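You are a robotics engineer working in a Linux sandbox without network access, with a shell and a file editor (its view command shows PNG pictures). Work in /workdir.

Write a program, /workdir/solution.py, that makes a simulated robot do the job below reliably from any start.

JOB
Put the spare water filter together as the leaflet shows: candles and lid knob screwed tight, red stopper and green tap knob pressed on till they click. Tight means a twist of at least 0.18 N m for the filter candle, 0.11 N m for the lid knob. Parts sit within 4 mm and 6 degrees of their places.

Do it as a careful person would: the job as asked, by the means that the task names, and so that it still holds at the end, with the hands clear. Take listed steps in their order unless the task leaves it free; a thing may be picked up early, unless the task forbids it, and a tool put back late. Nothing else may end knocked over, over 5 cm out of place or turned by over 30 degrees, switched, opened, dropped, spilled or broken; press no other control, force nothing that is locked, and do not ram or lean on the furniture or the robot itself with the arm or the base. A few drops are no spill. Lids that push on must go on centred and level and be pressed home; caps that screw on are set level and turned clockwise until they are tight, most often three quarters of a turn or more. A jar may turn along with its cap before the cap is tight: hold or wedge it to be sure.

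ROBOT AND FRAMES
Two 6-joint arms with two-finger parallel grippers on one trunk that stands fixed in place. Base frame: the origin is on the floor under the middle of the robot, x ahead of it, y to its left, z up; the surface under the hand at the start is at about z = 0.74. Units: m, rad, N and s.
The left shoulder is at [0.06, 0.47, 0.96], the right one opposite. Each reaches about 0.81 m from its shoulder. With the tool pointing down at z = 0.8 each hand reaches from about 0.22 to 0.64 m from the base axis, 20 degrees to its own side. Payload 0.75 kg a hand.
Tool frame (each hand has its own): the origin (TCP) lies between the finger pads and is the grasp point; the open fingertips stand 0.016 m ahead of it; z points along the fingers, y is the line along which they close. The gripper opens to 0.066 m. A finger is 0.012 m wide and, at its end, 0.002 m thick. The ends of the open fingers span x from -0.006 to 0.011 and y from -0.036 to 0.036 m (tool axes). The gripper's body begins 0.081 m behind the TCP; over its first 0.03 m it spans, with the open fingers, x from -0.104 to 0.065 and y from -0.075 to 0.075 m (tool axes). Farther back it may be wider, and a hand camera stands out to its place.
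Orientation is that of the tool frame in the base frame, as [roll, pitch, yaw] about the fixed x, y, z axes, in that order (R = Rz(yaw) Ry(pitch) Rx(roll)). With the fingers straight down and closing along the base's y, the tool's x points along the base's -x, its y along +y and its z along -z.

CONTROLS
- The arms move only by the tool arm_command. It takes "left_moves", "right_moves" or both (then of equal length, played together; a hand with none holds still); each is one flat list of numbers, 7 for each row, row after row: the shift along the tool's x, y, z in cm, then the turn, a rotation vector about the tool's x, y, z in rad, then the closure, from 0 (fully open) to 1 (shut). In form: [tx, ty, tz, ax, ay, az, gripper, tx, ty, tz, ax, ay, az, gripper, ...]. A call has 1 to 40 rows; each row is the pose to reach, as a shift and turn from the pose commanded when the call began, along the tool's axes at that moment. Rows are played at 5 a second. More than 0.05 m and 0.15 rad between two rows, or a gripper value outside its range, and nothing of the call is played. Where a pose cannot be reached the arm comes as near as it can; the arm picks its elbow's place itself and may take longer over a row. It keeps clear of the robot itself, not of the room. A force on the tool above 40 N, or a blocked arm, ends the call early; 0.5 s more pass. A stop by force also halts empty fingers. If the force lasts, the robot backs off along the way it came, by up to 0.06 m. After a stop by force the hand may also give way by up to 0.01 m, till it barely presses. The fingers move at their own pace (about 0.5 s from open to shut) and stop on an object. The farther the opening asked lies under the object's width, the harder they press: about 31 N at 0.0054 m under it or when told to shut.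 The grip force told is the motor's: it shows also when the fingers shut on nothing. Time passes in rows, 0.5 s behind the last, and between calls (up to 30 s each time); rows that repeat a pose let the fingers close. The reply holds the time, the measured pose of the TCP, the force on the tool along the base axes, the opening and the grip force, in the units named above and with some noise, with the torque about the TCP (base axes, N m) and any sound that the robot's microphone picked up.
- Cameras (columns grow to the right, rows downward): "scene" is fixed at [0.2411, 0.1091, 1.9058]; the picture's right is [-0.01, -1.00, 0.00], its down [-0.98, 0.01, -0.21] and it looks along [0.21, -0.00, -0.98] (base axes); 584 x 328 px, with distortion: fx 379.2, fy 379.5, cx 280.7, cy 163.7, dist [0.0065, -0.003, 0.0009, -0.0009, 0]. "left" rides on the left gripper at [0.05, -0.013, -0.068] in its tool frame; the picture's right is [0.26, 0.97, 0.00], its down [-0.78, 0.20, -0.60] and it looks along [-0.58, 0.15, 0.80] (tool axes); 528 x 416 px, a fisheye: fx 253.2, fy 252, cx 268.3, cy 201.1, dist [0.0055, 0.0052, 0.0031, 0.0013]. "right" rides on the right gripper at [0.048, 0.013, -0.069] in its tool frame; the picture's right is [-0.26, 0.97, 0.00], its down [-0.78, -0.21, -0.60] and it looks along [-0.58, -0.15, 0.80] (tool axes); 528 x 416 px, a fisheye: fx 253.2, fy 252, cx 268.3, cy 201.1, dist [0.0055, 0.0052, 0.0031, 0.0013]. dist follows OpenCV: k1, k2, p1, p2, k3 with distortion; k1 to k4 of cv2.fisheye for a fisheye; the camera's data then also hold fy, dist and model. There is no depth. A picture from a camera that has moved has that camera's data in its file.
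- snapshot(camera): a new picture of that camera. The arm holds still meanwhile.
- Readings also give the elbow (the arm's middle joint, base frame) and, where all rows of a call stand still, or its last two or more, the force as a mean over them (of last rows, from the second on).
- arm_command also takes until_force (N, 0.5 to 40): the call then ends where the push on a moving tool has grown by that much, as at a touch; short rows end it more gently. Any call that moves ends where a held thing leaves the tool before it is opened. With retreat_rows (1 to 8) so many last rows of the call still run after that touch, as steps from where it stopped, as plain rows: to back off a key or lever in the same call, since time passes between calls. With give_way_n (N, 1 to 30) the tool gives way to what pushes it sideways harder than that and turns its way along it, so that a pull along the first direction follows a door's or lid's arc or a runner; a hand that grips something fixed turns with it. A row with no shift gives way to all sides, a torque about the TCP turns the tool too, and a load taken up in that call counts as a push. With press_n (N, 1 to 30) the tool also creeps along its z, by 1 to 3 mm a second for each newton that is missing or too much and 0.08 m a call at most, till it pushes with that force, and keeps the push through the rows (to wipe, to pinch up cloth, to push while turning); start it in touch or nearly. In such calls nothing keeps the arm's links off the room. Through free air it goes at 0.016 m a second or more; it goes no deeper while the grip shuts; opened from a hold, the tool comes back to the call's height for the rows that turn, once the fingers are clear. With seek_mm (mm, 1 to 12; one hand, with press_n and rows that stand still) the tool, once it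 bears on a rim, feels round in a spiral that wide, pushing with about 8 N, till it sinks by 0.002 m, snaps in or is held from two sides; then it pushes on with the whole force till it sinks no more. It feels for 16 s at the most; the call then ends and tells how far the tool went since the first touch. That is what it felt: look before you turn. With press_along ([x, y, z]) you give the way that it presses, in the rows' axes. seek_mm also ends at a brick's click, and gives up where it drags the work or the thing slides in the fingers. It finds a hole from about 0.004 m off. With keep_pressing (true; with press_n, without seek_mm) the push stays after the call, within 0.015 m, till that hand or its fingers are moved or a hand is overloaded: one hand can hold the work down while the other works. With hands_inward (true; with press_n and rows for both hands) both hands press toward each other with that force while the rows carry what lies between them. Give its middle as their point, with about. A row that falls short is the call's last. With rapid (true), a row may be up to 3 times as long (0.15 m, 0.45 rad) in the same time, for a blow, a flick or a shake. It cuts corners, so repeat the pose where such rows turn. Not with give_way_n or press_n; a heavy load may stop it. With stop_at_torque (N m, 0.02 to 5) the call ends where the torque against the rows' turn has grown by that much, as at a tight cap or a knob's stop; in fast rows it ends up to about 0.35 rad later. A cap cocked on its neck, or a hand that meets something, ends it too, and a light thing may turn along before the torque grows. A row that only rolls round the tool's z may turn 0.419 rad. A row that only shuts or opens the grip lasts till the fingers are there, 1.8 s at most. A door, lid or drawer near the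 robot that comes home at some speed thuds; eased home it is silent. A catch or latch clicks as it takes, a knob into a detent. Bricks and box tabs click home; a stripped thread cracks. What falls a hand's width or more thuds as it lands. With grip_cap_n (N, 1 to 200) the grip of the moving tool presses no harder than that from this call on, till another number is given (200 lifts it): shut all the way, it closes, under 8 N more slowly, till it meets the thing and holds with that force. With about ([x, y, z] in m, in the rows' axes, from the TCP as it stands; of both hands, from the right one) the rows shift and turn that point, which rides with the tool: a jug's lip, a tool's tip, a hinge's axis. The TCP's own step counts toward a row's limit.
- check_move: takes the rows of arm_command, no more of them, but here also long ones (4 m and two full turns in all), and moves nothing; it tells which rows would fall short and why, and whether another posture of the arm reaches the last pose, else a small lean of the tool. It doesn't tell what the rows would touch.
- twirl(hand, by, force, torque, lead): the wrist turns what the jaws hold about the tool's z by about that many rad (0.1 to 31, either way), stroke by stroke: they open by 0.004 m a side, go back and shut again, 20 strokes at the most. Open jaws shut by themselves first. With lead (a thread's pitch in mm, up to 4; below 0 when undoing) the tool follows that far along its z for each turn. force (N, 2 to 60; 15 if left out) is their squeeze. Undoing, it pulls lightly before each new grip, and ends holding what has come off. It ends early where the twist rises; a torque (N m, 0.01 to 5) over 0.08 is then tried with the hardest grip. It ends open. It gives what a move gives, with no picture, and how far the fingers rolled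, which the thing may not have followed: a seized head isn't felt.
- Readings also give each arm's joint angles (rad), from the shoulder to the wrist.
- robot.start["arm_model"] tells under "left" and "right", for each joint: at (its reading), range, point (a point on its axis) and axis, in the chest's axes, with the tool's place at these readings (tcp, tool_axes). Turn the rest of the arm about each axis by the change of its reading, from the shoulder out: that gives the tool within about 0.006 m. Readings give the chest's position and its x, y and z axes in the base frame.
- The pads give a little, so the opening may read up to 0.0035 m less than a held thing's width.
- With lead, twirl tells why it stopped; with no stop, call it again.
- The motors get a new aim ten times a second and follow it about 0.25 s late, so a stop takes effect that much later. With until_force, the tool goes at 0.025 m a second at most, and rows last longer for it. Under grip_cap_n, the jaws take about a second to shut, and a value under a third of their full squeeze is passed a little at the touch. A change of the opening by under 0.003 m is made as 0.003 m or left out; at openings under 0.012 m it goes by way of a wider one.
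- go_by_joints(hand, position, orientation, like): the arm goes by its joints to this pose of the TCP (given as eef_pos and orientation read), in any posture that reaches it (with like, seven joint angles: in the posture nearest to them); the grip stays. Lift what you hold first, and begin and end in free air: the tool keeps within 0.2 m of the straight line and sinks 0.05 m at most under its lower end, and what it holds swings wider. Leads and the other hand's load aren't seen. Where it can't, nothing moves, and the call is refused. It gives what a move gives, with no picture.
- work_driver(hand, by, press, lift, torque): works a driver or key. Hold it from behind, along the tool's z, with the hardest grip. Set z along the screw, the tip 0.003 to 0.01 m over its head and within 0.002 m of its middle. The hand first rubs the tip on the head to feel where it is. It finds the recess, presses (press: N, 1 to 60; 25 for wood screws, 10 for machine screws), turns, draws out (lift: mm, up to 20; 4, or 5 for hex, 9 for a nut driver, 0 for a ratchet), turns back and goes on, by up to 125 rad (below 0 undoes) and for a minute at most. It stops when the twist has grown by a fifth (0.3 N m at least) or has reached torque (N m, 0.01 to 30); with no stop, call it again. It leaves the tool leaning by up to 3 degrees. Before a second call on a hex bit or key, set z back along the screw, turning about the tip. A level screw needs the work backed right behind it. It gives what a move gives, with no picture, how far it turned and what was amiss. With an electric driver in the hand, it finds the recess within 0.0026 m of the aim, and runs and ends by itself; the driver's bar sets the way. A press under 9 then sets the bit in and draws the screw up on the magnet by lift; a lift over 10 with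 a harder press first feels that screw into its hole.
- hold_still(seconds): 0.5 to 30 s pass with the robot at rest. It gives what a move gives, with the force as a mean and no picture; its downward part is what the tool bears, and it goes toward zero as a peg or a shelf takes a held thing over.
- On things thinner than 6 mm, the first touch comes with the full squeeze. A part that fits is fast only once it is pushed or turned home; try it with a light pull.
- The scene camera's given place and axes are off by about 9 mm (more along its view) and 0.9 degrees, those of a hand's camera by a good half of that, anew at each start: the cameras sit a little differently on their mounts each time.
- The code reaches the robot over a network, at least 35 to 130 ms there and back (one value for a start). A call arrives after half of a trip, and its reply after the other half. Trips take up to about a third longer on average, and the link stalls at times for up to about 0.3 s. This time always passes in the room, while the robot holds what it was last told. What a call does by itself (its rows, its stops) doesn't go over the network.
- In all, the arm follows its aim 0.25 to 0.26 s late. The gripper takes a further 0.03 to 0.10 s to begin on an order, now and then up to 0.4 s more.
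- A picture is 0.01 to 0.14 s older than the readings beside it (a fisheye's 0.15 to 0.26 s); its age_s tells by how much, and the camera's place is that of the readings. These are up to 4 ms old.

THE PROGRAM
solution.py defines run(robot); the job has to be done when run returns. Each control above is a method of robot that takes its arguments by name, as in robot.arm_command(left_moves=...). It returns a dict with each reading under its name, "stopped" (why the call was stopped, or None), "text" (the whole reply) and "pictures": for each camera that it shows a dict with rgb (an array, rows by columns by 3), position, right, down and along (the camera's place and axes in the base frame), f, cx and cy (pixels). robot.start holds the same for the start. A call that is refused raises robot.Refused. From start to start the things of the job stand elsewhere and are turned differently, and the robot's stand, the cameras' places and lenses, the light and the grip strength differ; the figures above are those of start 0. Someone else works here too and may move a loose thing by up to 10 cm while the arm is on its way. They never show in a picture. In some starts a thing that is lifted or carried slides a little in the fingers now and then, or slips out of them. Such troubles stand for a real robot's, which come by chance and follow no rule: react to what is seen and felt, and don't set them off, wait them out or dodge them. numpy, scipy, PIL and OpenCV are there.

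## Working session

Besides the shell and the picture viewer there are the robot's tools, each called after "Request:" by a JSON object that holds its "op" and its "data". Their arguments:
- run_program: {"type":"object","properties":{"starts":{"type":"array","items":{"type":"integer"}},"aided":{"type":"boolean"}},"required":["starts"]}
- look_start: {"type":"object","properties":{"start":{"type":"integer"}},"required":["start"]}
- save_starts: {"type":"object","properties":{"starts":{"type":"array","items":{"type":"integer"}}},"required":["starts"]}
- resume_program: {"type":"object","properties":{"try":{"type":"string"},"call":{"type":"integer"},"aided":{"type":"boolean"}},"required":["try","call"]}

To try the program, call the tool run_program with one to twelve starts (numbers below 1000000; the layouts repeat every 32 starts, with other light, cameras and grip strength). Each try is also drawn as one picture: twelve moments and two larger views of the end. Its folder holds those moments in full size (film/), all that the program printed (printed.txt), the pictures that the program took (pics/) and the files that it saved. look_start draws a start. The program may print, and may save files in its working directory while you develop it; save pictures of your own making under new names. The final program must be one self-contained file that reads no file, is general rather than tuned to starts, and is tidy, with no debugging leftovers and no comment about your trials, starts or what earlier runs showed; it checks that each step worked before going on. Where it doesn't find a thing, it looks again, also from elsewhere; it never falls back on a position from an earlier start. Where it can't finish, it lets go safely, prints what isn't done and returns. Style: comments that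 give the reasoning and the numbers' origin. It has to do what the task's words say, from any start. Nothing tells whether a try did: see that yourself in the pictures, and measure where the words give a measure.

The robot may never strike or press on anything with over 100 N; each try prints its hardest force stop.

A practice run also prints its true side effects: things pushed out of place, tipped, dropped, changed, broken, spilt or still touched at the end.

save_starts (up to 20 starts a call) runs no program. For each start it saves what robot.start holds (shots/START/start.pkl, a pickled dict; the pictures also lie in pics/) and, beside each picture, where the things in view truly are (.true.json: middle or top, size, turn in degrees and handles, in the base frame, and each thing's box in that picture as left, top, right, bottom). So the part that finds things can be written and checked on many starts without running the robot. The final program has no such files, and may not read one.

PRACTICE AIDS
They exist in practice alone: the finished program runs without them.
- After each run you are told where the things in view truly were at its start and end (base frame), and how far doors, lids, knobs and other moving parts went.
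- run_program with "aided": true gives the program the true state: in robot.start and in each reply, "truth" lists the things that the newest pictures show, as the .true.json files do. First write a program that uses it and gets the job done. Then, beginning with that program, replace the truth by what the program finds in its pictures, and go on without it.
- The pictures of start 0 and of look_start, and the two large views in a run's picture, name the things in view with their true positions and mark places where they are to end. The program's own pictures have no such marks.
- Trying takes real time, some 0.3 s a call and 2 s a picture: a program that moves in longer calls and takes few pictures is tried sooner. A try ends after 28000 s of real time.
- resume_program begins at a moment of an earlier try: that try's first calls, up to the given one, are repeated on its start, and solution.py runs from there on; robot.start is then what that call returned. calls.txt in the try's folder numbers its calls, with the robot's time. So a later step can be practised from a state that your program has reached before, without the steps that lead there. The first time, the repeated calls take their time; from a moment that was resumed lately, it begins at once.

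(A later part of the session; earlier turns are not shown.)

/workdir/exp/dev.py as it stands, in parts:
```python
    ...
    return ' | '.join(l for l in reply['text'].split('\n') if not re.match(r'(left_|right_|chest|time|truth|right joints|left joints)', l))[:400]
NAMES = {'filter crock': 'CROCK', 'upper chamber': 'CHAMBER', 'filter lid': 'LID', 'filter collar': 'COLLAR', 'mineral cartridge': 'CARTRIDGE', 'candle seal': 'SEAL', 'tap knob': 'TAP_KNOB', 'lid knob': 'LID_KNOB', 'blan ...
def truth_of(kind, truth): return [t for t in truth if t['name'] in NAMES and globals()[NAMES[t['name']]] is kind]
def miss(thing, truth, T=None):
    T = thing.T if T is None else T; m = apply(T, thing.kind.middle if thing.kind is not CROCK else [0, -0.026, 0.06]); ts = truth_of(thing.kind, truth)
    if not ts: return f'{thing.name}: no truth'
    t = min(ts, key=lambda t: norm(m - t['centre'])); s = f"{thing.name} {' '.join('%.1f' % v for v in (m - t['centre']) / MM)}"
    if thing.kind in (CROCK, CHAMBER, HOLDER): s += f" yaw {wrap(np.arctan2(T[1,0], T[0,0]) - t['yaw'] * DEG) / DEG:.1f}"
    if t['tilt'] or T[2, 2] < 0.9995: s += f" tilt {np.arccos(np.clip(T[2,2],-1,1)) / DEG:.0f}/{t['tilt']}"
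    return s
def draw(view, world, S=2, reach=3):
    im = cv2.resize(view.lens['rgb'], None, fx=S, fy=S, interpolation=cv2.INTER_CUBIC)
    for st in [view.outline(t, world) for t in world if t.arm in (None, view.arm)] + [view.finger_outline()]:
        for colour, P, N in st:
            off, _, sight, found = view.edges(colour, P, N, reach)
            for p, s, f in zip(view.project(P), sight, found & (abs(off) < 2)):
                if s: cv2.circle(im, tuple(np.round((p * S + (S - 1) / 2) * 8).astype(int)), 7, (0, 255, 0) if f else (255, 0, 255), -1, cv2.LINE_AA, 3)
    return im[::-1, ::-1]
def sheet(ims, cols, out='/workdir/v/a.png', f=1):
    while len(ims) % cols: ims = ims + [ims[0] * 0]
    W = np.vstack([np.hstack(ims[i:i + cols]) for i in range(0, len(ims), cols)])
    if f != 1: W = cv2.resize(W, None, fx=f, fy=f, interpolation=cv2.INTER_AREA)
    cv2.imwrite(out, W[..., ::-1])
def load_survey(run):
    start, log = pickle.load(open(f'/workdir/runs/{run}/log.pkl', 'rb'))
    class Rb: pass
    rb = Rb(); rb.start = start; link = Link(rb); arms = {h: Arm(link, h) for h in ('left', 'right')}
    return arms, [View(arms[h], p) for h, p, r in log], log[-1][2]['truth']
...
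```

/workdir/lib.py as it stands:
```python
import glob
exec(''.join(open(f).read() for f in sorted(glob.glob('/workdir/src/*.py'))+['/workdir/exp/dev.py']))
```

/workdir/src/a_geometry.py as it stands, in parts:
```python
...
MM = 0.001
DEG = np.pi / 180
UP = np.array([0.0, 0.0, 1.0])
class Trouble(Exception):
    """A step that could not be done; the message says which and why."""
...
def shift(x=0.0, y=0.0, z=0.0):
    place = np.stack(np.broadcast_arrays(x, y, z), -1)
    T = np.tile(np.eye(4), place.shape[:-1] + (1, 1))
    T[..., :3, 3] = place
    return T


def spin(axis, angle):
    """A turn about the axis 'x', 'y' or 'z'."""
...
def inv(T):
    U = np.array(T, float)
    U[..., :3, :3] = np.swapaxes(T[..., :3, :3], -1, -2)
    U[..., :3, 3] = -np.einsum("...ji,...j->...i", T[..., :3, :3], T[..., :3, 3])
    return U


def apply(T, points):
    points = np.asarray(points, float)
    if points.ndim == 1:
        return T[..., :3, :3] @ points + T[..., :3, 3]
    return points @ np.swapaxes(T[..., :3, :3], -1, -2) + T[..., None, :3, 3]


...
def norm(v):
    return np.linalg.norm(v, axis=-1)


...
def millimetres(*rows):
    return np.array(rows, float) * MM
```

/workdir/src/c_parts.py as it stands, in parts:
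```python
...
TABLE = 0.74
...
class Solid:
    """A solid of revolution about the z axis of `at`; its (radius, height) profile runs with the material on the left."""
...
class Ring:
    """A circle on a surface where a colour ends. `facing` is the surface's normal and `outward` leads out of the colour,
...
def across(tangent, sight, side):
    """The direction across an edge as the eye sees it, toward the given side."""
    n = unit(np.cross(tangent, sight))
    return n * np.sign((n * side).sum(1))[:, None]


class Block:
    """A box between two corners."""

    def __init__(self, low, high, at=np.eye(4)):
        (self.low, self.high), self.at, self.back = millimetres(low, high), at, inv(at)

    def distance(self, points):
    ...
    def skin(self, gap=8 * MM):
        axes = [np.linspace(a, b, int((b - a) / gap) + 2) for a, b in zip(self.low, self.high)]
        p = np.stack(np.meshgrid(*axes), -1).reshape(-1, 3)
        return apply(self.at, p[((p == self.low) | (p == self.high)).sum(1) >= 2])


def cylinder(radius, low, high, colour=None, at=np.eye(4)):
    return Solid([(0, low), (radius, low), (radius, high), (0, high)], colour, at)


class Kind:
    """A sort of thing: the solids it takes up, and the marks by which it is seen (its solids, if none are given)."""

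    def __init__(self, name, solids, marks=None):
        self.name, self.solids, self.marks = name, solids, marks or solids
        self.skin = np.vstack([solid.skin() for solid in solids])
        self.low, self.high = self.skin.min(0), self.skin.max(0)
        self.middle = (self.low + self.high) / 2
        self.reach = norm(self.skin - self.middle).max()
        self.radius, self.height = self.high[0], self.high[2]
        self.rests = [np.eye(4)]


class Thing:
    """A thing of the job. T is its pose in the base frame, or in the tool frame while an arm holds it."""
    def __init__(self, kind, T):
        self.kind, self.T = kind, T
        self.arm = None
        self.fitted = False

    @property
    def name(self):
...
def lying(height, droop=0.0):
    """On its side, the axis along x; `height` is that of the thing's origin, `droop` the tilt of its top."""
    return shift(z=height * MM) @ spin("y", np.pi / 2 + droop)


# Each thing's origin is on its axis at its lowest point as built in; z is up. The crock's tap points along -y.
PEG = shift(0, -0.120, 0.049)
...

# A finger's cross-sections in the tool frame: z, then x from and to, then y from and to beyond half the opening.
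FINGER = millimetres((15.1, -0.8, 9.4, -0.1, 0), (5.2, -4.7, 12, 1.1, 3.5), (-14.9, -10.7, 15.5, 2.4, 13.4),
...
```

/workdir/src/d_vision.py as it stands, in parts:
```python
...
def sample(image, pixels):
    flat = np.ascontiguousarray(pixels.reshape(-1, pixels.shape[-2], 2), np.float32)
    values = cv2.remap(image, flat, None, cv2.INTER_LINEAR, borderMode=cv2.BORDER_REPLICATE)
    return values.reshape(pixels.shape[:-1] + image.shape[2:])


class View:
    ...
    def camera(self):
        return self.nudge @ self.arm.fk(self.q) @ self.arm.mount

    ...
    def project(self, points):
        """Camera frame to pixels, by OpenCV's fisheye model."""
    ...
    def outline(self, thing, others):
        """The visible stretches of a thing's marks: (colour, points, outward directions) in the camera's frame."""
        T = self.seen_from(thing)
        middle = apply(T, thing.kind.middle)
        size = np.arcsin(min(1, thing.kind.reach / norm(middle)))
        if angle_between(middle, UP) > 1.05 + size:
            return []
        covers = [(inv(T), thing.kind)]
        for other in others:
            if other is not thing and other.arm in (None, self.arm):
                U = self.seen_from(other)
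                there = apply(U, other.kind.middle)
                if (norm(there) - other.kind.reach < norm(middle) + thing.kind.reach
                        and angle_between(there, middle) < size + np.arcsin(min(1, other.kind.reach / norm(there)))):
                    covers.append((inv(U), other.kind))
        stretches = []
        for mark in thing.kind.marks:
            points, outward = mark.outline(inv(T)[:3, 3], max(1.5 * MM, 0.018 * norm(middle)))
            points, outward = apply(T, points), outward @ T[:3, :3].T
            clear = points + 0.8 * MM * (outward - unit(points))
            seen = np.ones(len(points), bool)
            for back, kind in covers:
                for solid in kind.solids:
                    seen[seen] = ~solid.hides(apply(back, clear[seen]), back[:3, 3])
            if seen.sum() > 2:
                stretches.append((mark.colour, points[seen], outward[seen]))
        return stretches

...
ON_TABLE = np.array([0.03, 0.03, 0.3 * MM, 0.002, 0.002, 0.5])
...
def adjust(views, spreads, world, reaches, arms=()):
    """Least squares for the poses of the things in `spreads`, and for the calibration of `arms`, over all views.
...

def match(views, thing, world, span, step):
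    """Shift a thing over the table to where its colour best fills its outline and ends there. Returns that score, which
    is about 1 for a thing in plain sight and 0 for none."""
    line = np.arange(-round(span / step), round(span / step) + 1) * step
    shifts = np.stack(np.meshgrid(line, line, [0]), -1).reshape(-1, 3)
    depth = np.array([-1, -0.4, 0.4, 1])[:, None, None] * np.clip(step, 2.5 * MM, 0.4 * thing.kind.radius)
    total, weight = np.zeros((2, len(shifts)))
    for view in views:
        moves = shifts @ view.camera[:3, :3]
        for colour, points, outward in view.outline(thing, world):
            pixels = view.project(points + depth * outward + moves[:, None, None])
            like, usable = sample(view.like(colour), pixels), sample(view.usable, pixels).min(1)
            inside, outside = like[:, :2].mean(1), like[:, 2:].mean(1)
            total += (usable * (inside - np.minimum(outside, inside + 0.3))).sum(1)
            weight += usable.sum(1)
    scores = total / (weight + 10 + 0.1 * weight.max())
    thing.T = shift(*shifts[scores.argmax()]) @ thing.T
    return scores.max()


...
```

View /workdir/v/a.png

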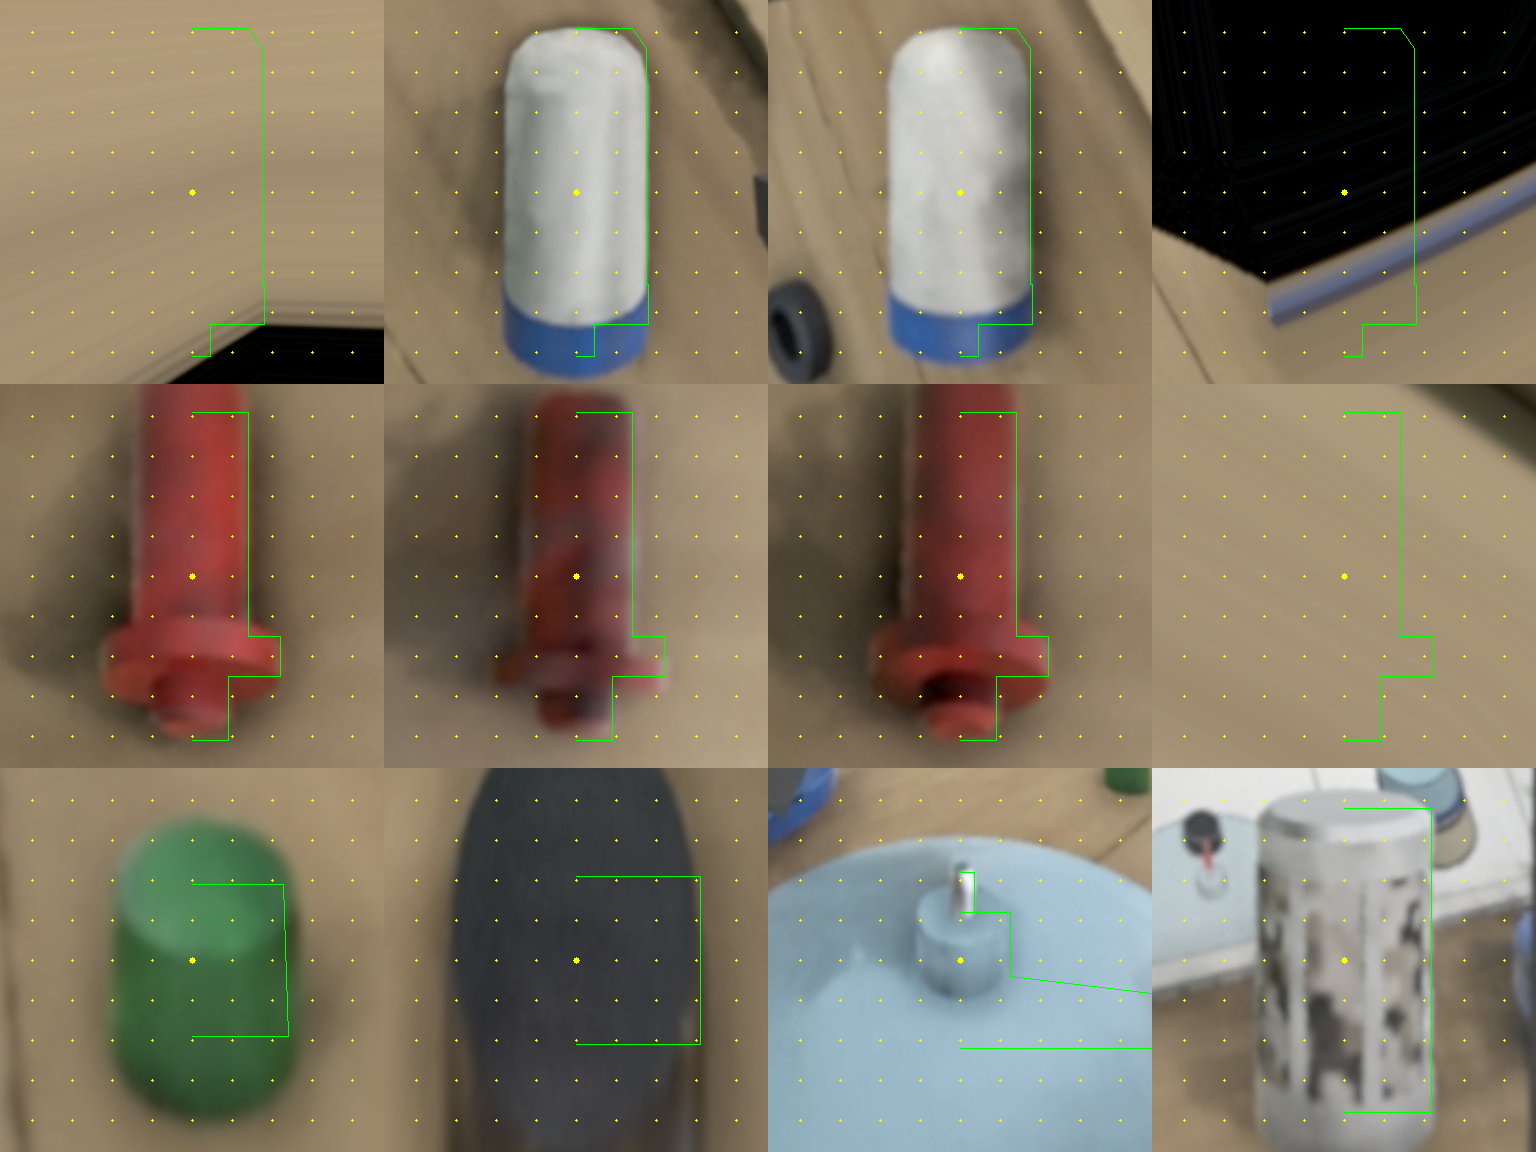

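```bash
cd /workdir; python3 - <<'E'
s=open('src/c_parts.py').read()
a=s.index("# Each thing's origin is on"); b=s.index("# A finger's cross-sections")
s=s[:a]+'''# Each thing's origin is on its axis at its lowest point as built in; z is up. The crock's tap points along -y, and
# the leaflet has the chamber's candle sockets on the tap's side and the stopper's hole opposite.
PEG = shift(0, -0.120, 0.054)
STOPPER_HOLE = shift(0, 0.036, 0.0065)
SOCKETS = [shift(x, -0.012, 0.0065) for x in (-0.030, 0.030)]
HOLDER_HOLES = [shift(x, 0, 0.016) for x in (-0.062, 0.0023, 0.0623)]
SIDEWAYS, UPWARD = (1, 0), (0, 1)

TAP = [cylinder(8, 78, 112, "white", shift(z=0.040) @ spin("x", np.pi / 2)),
       Solid([(0, -38), (5, -38), (10, -22), (10, 0), (4, 0), (4, 9), (0, 9)], "white", PEG)]
CROCK_SHELL = Solid([(0, 0), (74, 0), (78, 5), (78, 120), (72, 120), (72, 7), (0, 7)])
CROCK = Kind("crock", [CROCK_SHELL] + TAP, [Solid([(0, 2), (74.4, 2), (77.8, 5.3), (78, 119.5), (0, 119.5)], "cream")], TAP)
CHAMBER = Kind("upper chamber",
               [Solid([(0, 0), (62, 0), (62, 10), (75, 11), (76, 95), (72, 95), (72, 14), (59, 13), (59, 4), (0, 4)])],
               [Solid([(0, 0), (62, 0), (62, 10), (75, 11.7), (76, 95), (0, 95)], "sky")],
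               [Ring(9.5, 0, UPWARD, SIDEWAYS, "brass", socket) for socket in SOCKETS])
LID_BODY = Solid([(0, 0), (68, 0), (68, 8), (77, 8), (77, 10.3), (11.2, 18), (11.2, 34), (0, 34)], "sky")
LID = Kind("lid", [LID_BODY, cylinder(3, 34, 44)], [LID_BODY])
COLLAR = Kind("collar", [Solid([(66.2, 0), (71, 0), (71, 8), (80.8, 8), (80.5, 19.7), (66.2, 19.7), (66.2, 0)], "blue")])
CARTRIDGE = Kind("cartridge", [Solid([(0, 0), (21.8, 0), (21.8, 74), (20, 76), (0, 76)], "white")])
SEAL = Kind("seal", [Solid([(9.7, 0), (18.2, 0), (18.2, 10), (9.7, 10), (9.7, 0)], "black")])
TAP_KNOB = Kind("tap knob", [Solid([(0, 0), (11.8, 0), (11.3, 19), (0, 19)], "green")])
LID_KNOB = Kind("lid knob", [cylinder(15.5, 0, 21, "black")])
STOPPER = Kind("stopper", [Solid([(0, 0), (4.5, 0), (4.5, 6), (11, 6), (11, 10), (7, 10), (7, 41), (0, 41)], "red")])
CANDLE_BODY = Solid([(0, 0), (4.5, 0), (4.5, 8), (18, 8), (18, 18), (17.5, 18), (17.3, 77), (14, 82), (0, 82)], "candle")
CANDLE = Kind("candle", [CANDLE_BODY], [CANDLE_BODY, Ring(18, 18, SIDEWAYS, UPWARD, "blue")])
HOLDER = Kind("holder", [Block((-90, -28, 0), (90, 28, 16))],
              [Ring(5.5, 0, UPWARD, SIDEWAYS, "hole", hole) for hole in HOLDER_HOLES])
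LEAFLET_SHEET = Block((-210, 0, 0), (210, 4, 297), "white", shift(y=-0.0965) @ spin("x", -27 * DEG))
LEAFLET = Kind("leaflet", [LEAFLET_SHEET, Block((-210, -20, 0), (210, 96, 140))], [LEAFLET_SHEET])
STOPPER.rests = [lying(12.2, 7.4 * DEG)]
CANDLE.rests = [lying(18.5, 1.5 * DEG)]

'''+s[b:]
s=s.replace('''    def __init__(self, low, high, at=np.eye(4)):
        (self.low, self.high), self.at, self.back = millimetres(low, high), at, inv(at)
''','''    def __init__(self, low, high, colour=None, at=np.eye(4)):
        (self.low, self.high), self.colour, self.at, self.back = millimetres(low, high), colour, at, inv(at)
''')
s=s.replace('''        return apply(self.at, p[((p == self.low) | (p == self.high)).sum(1) >= 2])
''','''        return apply(self.at, p[((p == self.low) | (p == self.high)).sum(1) >= 2])

    def outline(self, eye, gap):
        """The border of the -y face: that of a thin sheet seen from its front."""
        (x0, y, z0), (x1, _, z1) = self.low, self.high
        corners = apply(self.at, [(x0, y, z0), (x1, y, z0), (x1, y, z1), (x0, y, z1)])
        sides = np.repeat(np.roll(corners, -1, 0) - corners, 20, 0)
        points = np.repeat(corners, 20, 0) + sides * np.tile(np.linspace(0.05, 0.95, 20), 4)[:, None]
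        return points, across(sides, eye - points, points - corners.mean(0))
''')
s=s.replace('''    """A sort of thing: the solids it takes up, and the marks by which it is seen (its solids, if none are given)."""

    def __init__(self, name, solids, marks=None):
        self.name, self.solids, self.marks = name, solids, marks or solids
''','''    """A sort of thing: the solids it takes up, the marks by which it is seen (its solids, if none are given), and
    the keys, marks which show how a round thing is turned."""

    def __init__(self, name, solids, marks=None, keys=()):
        self.name, self.solids, self.marks, self.keys = name, solids, marks or solids, list(keys)
''')
s=s.replace('''        self.fitted = False
''','''        self.fitted = False
        self.marks = kind.marks
''')
open('src/c_parts.py','w').write(s)
s=open('src/d_vision.py').read()
s=s.replace("for mark in thing.kind.marks:","for mark in thing.marks:")
s=s[:s.index("def match(views")]+'''def match(views, thing, world, span=0.0, step=MM):
    """Shift a thing over the table to where its colour best fills its outline and ends there. Returns that score, which
    is about 0.7 for a thing in plain sight and 0 for none."""
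    line = np.arange(-round(span / step), round(span / step) + 1) * step
    shifts = np.stack(np.meshgrid(line, line, [0]), -1).reshape(-1, 3)
    total, weight = np.zeros((2, len(shifts)))
    for view in views:
        moves = shifts @ view.camera[:3, :3]
        for colour, points, outward in view.outline(thing, world):
            # Samples on both sides of the outline, out to a step or to 3 pixels.
            depth = np.array([-1, -0.5, 0.5, 1])[:, None, None] * max(step, 0.012 * norm(points[0]))
            pixels = view.project(points + depth * outward + moves[:, None, None])
            like, usable = sample(view.like(colour), pixels), sample(view.usable, pixels).min(1)
            inside, outside = like[:, :2].mean(1), like[:, 2:].mean(1)
            total += (usable * (inside - np.minimum(outside, inside + 0.3))).sum(1)
            weight += usable.sum(1)
    scores = total / (weight + 10 + 0.1 * weight.max())
    thing.T = shift(*shifts[scores.argmax()]) @ thing.T
    return scores.max()


def find_turn(views, thing, world):
    """Turn a round thing till its keys lie on their colour. Returns the score there."""
    start, thing.marks = thing.T, thing.kind.keys
    turns, scores = start @ spin("z", np.arange(0, 360, 6) * DEG), []
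    for thing.T in turns:
        scores.append(match(views, thing, world, step=2.5 * MM))
    thing.T, thing.marks = turns[np.argmax(scores)], thing.kind.marks + thing.kind.keys
    return max(scores)


# The ground within the arms' reach, at the table's height, in cells of 4 mm.
CELL = 4 * MM
CELLS = np.stack(np.meshgrid(np.arange(0.1, 0.95, CELL), np.arange(-0.8, 0.8, CELL), [TABLE], indexing="ij"), -1)[:, :, 0]


def colour_map(views, colour, height):
    """For each cell, how much of the colour the views show at that height over it; near views count more."""
    total, weight = np.zeros((2,) + CELLS.shape[:2], np.float32)
    for view in views:
        points = apply(inv(view.camera), CELLS + height * UP)
        pixels = view.project(points)
        w = sample(view.usable, pixels) * (0.25 / norm(points)) ** 2
        total += w * sample(view.like(colour), pixels)
        weight += w
    return total / (weight + 0.1)


def table_top(views):
    """For each cell, how far it lies inside the table's edge: that of the hull of the largest stretch of wood."""
    wood = cv2.morphologyEx((colour_map(views, "wood", 0) > 0.5).astype(np.uint8), cv2.MORPH_OPEN, np.ones((3, 3)))
    outlines = cv2.findContours(wood, cv2.RETR_EXTERNAL, cv2.CHAIN_APPROX_SIMPLE)[0]
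    if not outlines:
        raise Trouble("the table is not to be seen")
    top = cv2.fillConvexPoly(0 * wood, cv2.convexHull(max(outlines, key=cv2.contourArea)), 1)
    return CELL * cv2.distanceTransform(np.pad(top, 1), cv2.DIST_L2, 5)[1:-1, 1:-1]


def blobs(views, colour, height, radius, allowed):
    """A map that is high where a patch of the colour, about that wide, stands out from its surroundings."""
    values, size = colour_map(views, colour, height), radius / CELL
    return allowed * (cv2.GaussianBlur(values, (0, 0), size / 2) - 0.7 * cv2.GaussianBlur(values, (0, 0), 2 * size))


def peaks(values, apart, count):
    """The cells with the highest values, at least `apart` from each other."""
    values, found = values.copy(), []
    while len(found) < count and values.max() > 0.03:
        found.append(CELLS[np.unravel_index(values.argmax(), values.shape)])
        values[norm(CELLS - found[-1]) < apart] = 0
    return found


def nearest(views, place, count=8):
    """The views that have a place in sight from closest by."""
    def distance(view):
        point = apply(inv(view.camera), place)
        return norm(point) * (3 - 2 * sample(view.usable, view.project(point[None]))[0])
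    return sorted(views, key=distance)[:count]


def search(views, kind, world, allowed, count=5, fit=True):
    """The likeliest places on the allowed cells for a thing of this kind, as (score, thing), the best first."""
    found = []
    for rest in kind.rests:
        middle = apply(rest, kind.middle * UP)
        height, radius = (kind.height, 6 * MM) if kind is HOLDER else (middle[2], min(kind.radius, 0.1))
        cells = (CELLS + max(height, 8 * MM) * UP).reshape(-1, 3)
        free = np.all([allowed.ravel()] + [other.distance(cells) > MM for other in world if other.arm is None], 0)
        values = blobs(views, kind.marks[0].colour, height, radius, free.reshape(allowed.shape))
        yaws = np.arange(0, 360, 30) * DEG if rest[2, 2] < 0.9 else [0]
        if kind is LEAFLET:
            yaws = np.arange(-130, -49, 10) * DEG
        if kind is HOLDER:
            values, turned = holes_in_line(values)
        for cell in peaks(values, 1.5 * radius, count):
            if kind is HOLDER:
                yaws = turned.flat[norm(CELLS - cell).argmin()] + np.array([0, np.pi])
            close = nearest(views, cell)
            tries = [Thing(kind, shift(*cell) @ spin("z", yaw) @ shift(*-middle[:2]) @ rest) for yaw in yaws]
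            scores = [match(close, thing, world, radius, radius / 5) for thing in tries]
            for k in np.argsort(scores)[::-1][:3]:
                if fit:
                    adjust(close, {tries[k]: ON_TABLE}, world, (12, 12, 6, 3) if kind.reach > 0.07 else (5, 4, 3))
                found.append((match(close, tries[k], world) if fit else scores[k], tries[k]))
    return sorted(found, key=lambda pair: -pair[0])


def holes_in_line(values):
    """From a map of dark spots: for each cell, how well it is the middle one of the holder's three, and along what."""
    values = np.maximum(values, 0)
    wide = cv2.dilate(values, np.ones((3, 3)))
    yaws = np.arange(0, 180, 3) * DEG
    steps = np.round(np.c_[np.cos(yaws), np.sin(yaws)] * HOLDER_HOLES[2][0, 3] / CELL).astype(int)
    fits = np.array([np.cbrt(values * np.roll(wide, step, (0, 1)) * np.roll(wide, -step, (0, 1))) for step in steps])
    return fits.max(0), yaws[fits.argmax(0)]


def first_sight(views, arms):
    """Calibrate the arms and find all things in the survey's views. Returns the things and the table's map."""
    world = []

    def add(kind, fit=True):
        found = search(views, kind, world, table > 10 * MM, fit=fit)
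        if found and found[0][0] > 0.12:
            world.append(found[0][1])
            if kind is CROCK:
                find_turn(nearest(views, world[-1].middle), world[-1], world)

    # The three big blue parts are plain to see even through uncalibrated arms, so they come first.
    table = table_top(views)
    for kind in (COLLAR, LID, CHAMBER):
        add(kind, fit=False)
    adjust(views, dict.fromkeys(world, ON_TABLE), world, (30, 30, 20, 20, 12, 8, 5, 3), arms)
    table = table_top(views)
    for kind in (CROCK, LEAFLET, CANDLE, CANDLE, CARTRIDGE, TAP_KNOB, STOPPER, SEAL, SEAL, LID_KNOB, HOLDER):
        add(kind)
    adjust(views, {thing: ON_TABLE for thing in world if thing.kind is not LEAFLET}, world, (4, 3, 2), arms)
    return world, table
'''
open('src/d_vision.py','w').write(s)
s=open('exp/dev.py').read()
s=s.replace("NAMES = {","NAMES = {'water filter leaflet': 'LEAFLET', ").replace("(CROCK, CHAMBER, HOLDER)","(CROCK, CHAMBER, HOLDER, LEAFLET)")
open('exp/dev.py','w').write(s)
E
cat > exp/t12.py <<'E'
exec(open('lib.py').read()); import time,sys
_s=search; SC=[]
def search(*a,**k):
    f=_s(*a,**k); o=[x for x in f if norm(x[1].middle-f[0][1].middle)>0.02]; SC.append((f[0][0] if f else 0,o[0][0] if o else 0)); return f
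for s in sys.argv[1:]:
    arms,views,truth=load_survey(f'010_start{s}'); t0=time.time(); SC.clear()
    world,table=first_sight(views,list(arms.values())); k=np.argwhere(table>0)
    print(s,round(time.time()-t0),'s table',CELLS[tuple(k.min(0))][:2],CELLS[tuple(k.max(0))][:2],' | '.join(f'{miss(t,truth)} ({a:.2f}/{b:.2f})' for t,(a,b) in zip(world,SC)))
    pickle.dump(({h:(a.offsets,a.base,a.mount) for h,a in arms.items()},[(t.name,t.T) for t in world],table),open(f'exp/sight{s}.pkl','wb'))
sheet([draw(v,world,1) for v in views[:18:2]],3)
E
(python3 exp/t12.py 0 3 7 10 > v/o1.txt 2>&1 &) ; python3 exp/t12.py 13 17 24 8; sleep 8; cat v/o1.txt
```

```text
13 21 s table [ 0.24 -0.7 ] [0.948 0.596] collar 1.2 -4.6 0.2 (0.54/0.08) | lid 1.1 -3.0 -0.4 (0.66/0.38) | upper chamber -1.7 -5.9 0.7 yaw -5.4 (0.60/0.40) | crock -1.0 -4.3 -0.0 yaw -0.5 (0.64/0.19) | leaflet: no truth (0.68/0.14) | candle -2.0 -4.2 0.1 tilt 91/91 (0.67/0.64) | candle -3.0 -5.2 0.5 tilt 92/91 (0.64/0.34) | cartridge 2.0 -3.2 0.1 (0.83/0.38) | tap knob -3.3 -4.4 -0.8 (0.67/0.00) | stopper -2.4 -4.4 -0.1 tilt 97/97 (0.72/0.33) | seal -1.8 -5.5 -0.1 (0.45/0.30) | seal -1.8 -5.5 -0.1 (0.45/0.30) | lid knob 2.5 -3.7 -0.6 (0.60/0.48) | holder -2.7 -4.4 -0.2 yaw -0.3 (0.73/0.29)
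17 21 s table [ 0.244 -0.604] [0.948 0.696] collar 9.6 -5.6 0.1 (0.28/0.04) | lid 9.0 -3.4 -0.2 (0.42/0.21) | upper chamber 4.8 -6.2 0.5 yaw 5.0 (0.47/0.31) | crock 7.2 -6.2 -0.2 yaw -0.6 (0.67/0.21) | leaflet: no truth (0.70/0.35) | candle 3.0 -6.4 0.5 tilt 92/91 (0.62/0.57) | candle 225.2 775.4 0.3 tilt 91/91 (0.64/0.57) | cartridge 9.5 -2.2 0.2 (0.66/0.37) | tap knob 4.9 -7.6 -0.9 (0.66/0.00) | stopper 1.5 -6.7 0.4 tilt 97/97 (0.68/0.02) | seal 5.3 -7.9 -0.0 (0.47/0.29) | seal 5.3 -7.9 -0.0 (0.47/0.29) | lid knob: no truth (0.61/0.39) | holder 3.2 -5.2 -0.1 yaw -0.5 (0.85/0.44)
24 22 s table [ 0.24 -0.6 ] [0.948 0.7  ] collar -2.0 -1.9 -0.1 (0.57/0.17) | lid -1.4 -1.3 -0.4 (0.58/0.37) | upper chamber -2.8 -3.6 0.7 yaw 166.7 (0.66/0.37) | crock -2.8 -1.7 -0.0 yaw 0.2 (0.67/0.24) | leaflet: no truth (0.69/0.29) | candle -1.4 -3.2 0.1 tilt 92/91 (0.66/0.65) | candle -3.1 -3.6 0.4 tilt 92/91 (0.65/0.30) | cartridge -0.8 -1.6 0.3 (0.74/0.26) | tap knob -3.2 -2.9 -0.8 (0.82/0.00) | stopper -3.4 -3.5 0.4 tilt 97/97 (0.60/0.30) | seal -3.5 -2.0 -0.2 (0.49/0.42) | seal -3.5 -2.0 -0.2 (0.49/0.43) | lid knob -1.4 -1.9 -0.6 (0.67/0.49) | holder -3.9 -2.7 -0.2 yaw -0.2 (0.82/0.54)
8 21 s table [ 0.188 -0.752] [0.892 0.548] collar -2.5 -0.5 0.1 (0.40/0.07) | lid -3.3 0.6 -0.1 (0.46/0.25) | upper chamber -3.6 -1.0 0.4 yaw -3.4 (0.53/0.32) | crock -3.3 -0.3 -0.3 yaw -0.4 (0.62/0.14) | leaflet -1.3 -0.5 -1.4 yaw -0.1 (0.62/0.23) | candle -4.6 0.0 0.5 tilt 91/91 (0.61/0.47) | candle -4.9 -1.8 0.4 tilt 92/92 (0.47/0.44) | cartridge -2.5 0.0 0.1 (0.70/0.38) | tap knob -3.8 0.4 -0.8 (0.76/0.00) | stopper -4.8 -0.6 0.3 tilt 97/97 (0.53/0.27) | seal -3.7 -1.6 0.0 (0.47/0.46) | seal -3.7 -1.6 0.0 (0.47/0.46) | lid knob -1.7 0.1 -0.9 (0.65/0.53) | holder -4.8 -0.9 0.1 yaw -0.2 (0.72/0.42)
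0 20 s table [ 0.288 -0.548] [0.948 0.76 ] collar -1.2 5.7 -0.0 (0.53/0.26) | lid -1.8 5.0 -0.3 (0.54/0.29) | upper chamber 2.4 4.8 0.6 yaw 61.1 (0.44/0.34) | crock 0.5 5.1 -0.3 yaw 1.1 (0.69/0.15) | leaflet: no truth (0.73/0.13) | candle -0.1 4.1 0.1 tilt 92/91 (0.62/0.52) | candle 2.8 1.0 0.5 tilt 92/92 (0.52/0.41) | cartridge -2.5 5.0 0.2 (0.74/0.41) | tap knob 1.2 2.2 -0.9 (0.83/0.00) | stopper 1.6 3.5 0.4 tilt 97/97 (0.79/0.38) | seal -0.4 4.4 -0.3 (0.51/0.45) | seal -0.4 4.4 -0.3 (0.51/0.45) | lid knob -1.9 6.4 -0.5 (0.71/0.52) | holder 1.3 3.0 -0.1 yaw 0.3 (0.87/0.70)
3 21 s table [ 0.192 -0.696] [0.9   0.604] collar -1.1 2.0 0.0 (0.48/0.20) | lid -0.8 1.5 -0.3 (0.60/0.28) | upper chamber 2.1 1.8 0.6 yaw 90.4 (0.68/0.35) | crock 0.7 1.5 0.0 yaw -0.4 (0.68/0.17) | leaflet 0.9 -0.1 -1.4 yaw 1.2 (0.71/0.39) | candle 2.0 0.9 0.3 tilt 92/91 (0.59/0.57) | candle 1.2 1.6 0.4 tilt 92/92 (0.57/0.32) | cartridge -1.3 2.4 0.2 (0.81/0.23) | tap knob 1.5 1.5 -0.8 (0.76/0.05) | stopper 2.7 1.9 0.3 tilt 97/97 (0.60/0.13) | seal 4.5 1.0 0.1 (0.39/0.35) | seal 4.5 1.0 0.1 (0.39/0.34) | lid knob -1.4 3.6 -0.7 (0.69/0.45) | holder 2.7 0.4 0.1 yaw 0.5 (0.63/0.34)
7 22 s table [ 0.288 -0.696] [0.948 0.6  ] collar 1.9 0.9 -0.1 (0.53/0.21) | lid 1.5 0.8 -0.3 (0.69/0.31) | upper chamber 2.9 0.1 0.5 yaw 36.2 (0.47/0.35) | crock 2.3 0.3 -0.0 yaw 0.5 (0.67/0.19) | leaflet: no truth (0.71/0.45) | candle 2.9 -0.6 0.1 tilt 92/91 (0.61/0.50) | candle 3.1 -2.1 0.2 tilt 92/92 (0.50/0.28) | cartridge 1.5 0.8 0.3 (0.84/0.29) | tap knob 2.4 -0.2 -0.9 (0.79/0.00) | stopper 4.8 0.2 -6.0 tilt 97/90 (0.65/0.31) | seal 3.0 -0.5 -0.1 (0.47/0.44) | seal 3.0 -0.5 -0.1 (0.47/0.44) | lid knob 1.7 1.4 -0.6 (0.57/0.50) | holder 2.3 -0.7 -0.3 yaw 0.1 (0.68/0.21)
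10 22 s table [ 0.236 -0.696] [0.948 0.604] collar -3.7 5.0 -0.1 (0.36/0.31) | lid -3.9 4.0 -0.2 (0.48/0.29) | upper chamber 0.2 4.7 0.6 yaw -9.1 (0.47/0.31) | crock -1.5 4.2 -0.2 yaw -0.1 (0.74/0.21) | leaflet: no truth (0.76/0.39) | candle 0.1 2.5 0.1 tilt 92/91 (0.63/0.61) | candle 0.6 3.5 0.1 tilt 92/91 (0.61/0.37) | cartridge -4.6 4.1 0.1 (0.67/0.34) | tap knob 1.8 2.0 -0.7 (0.78/0.00) | stopper 0.5 2.1 0.2 tilt 97/97 (0.65/0.21) | seal 0.0 3.7 -0.2 (0.52/0.49) | seal 0.0 3.7 -0.2 (0.52/0.49) | lid knob -4.5 4.7 -0.7 (0.64/0.58) | holder 0.3 1.5 -0.0 yaw 0.3 (0.84/0.28)
```

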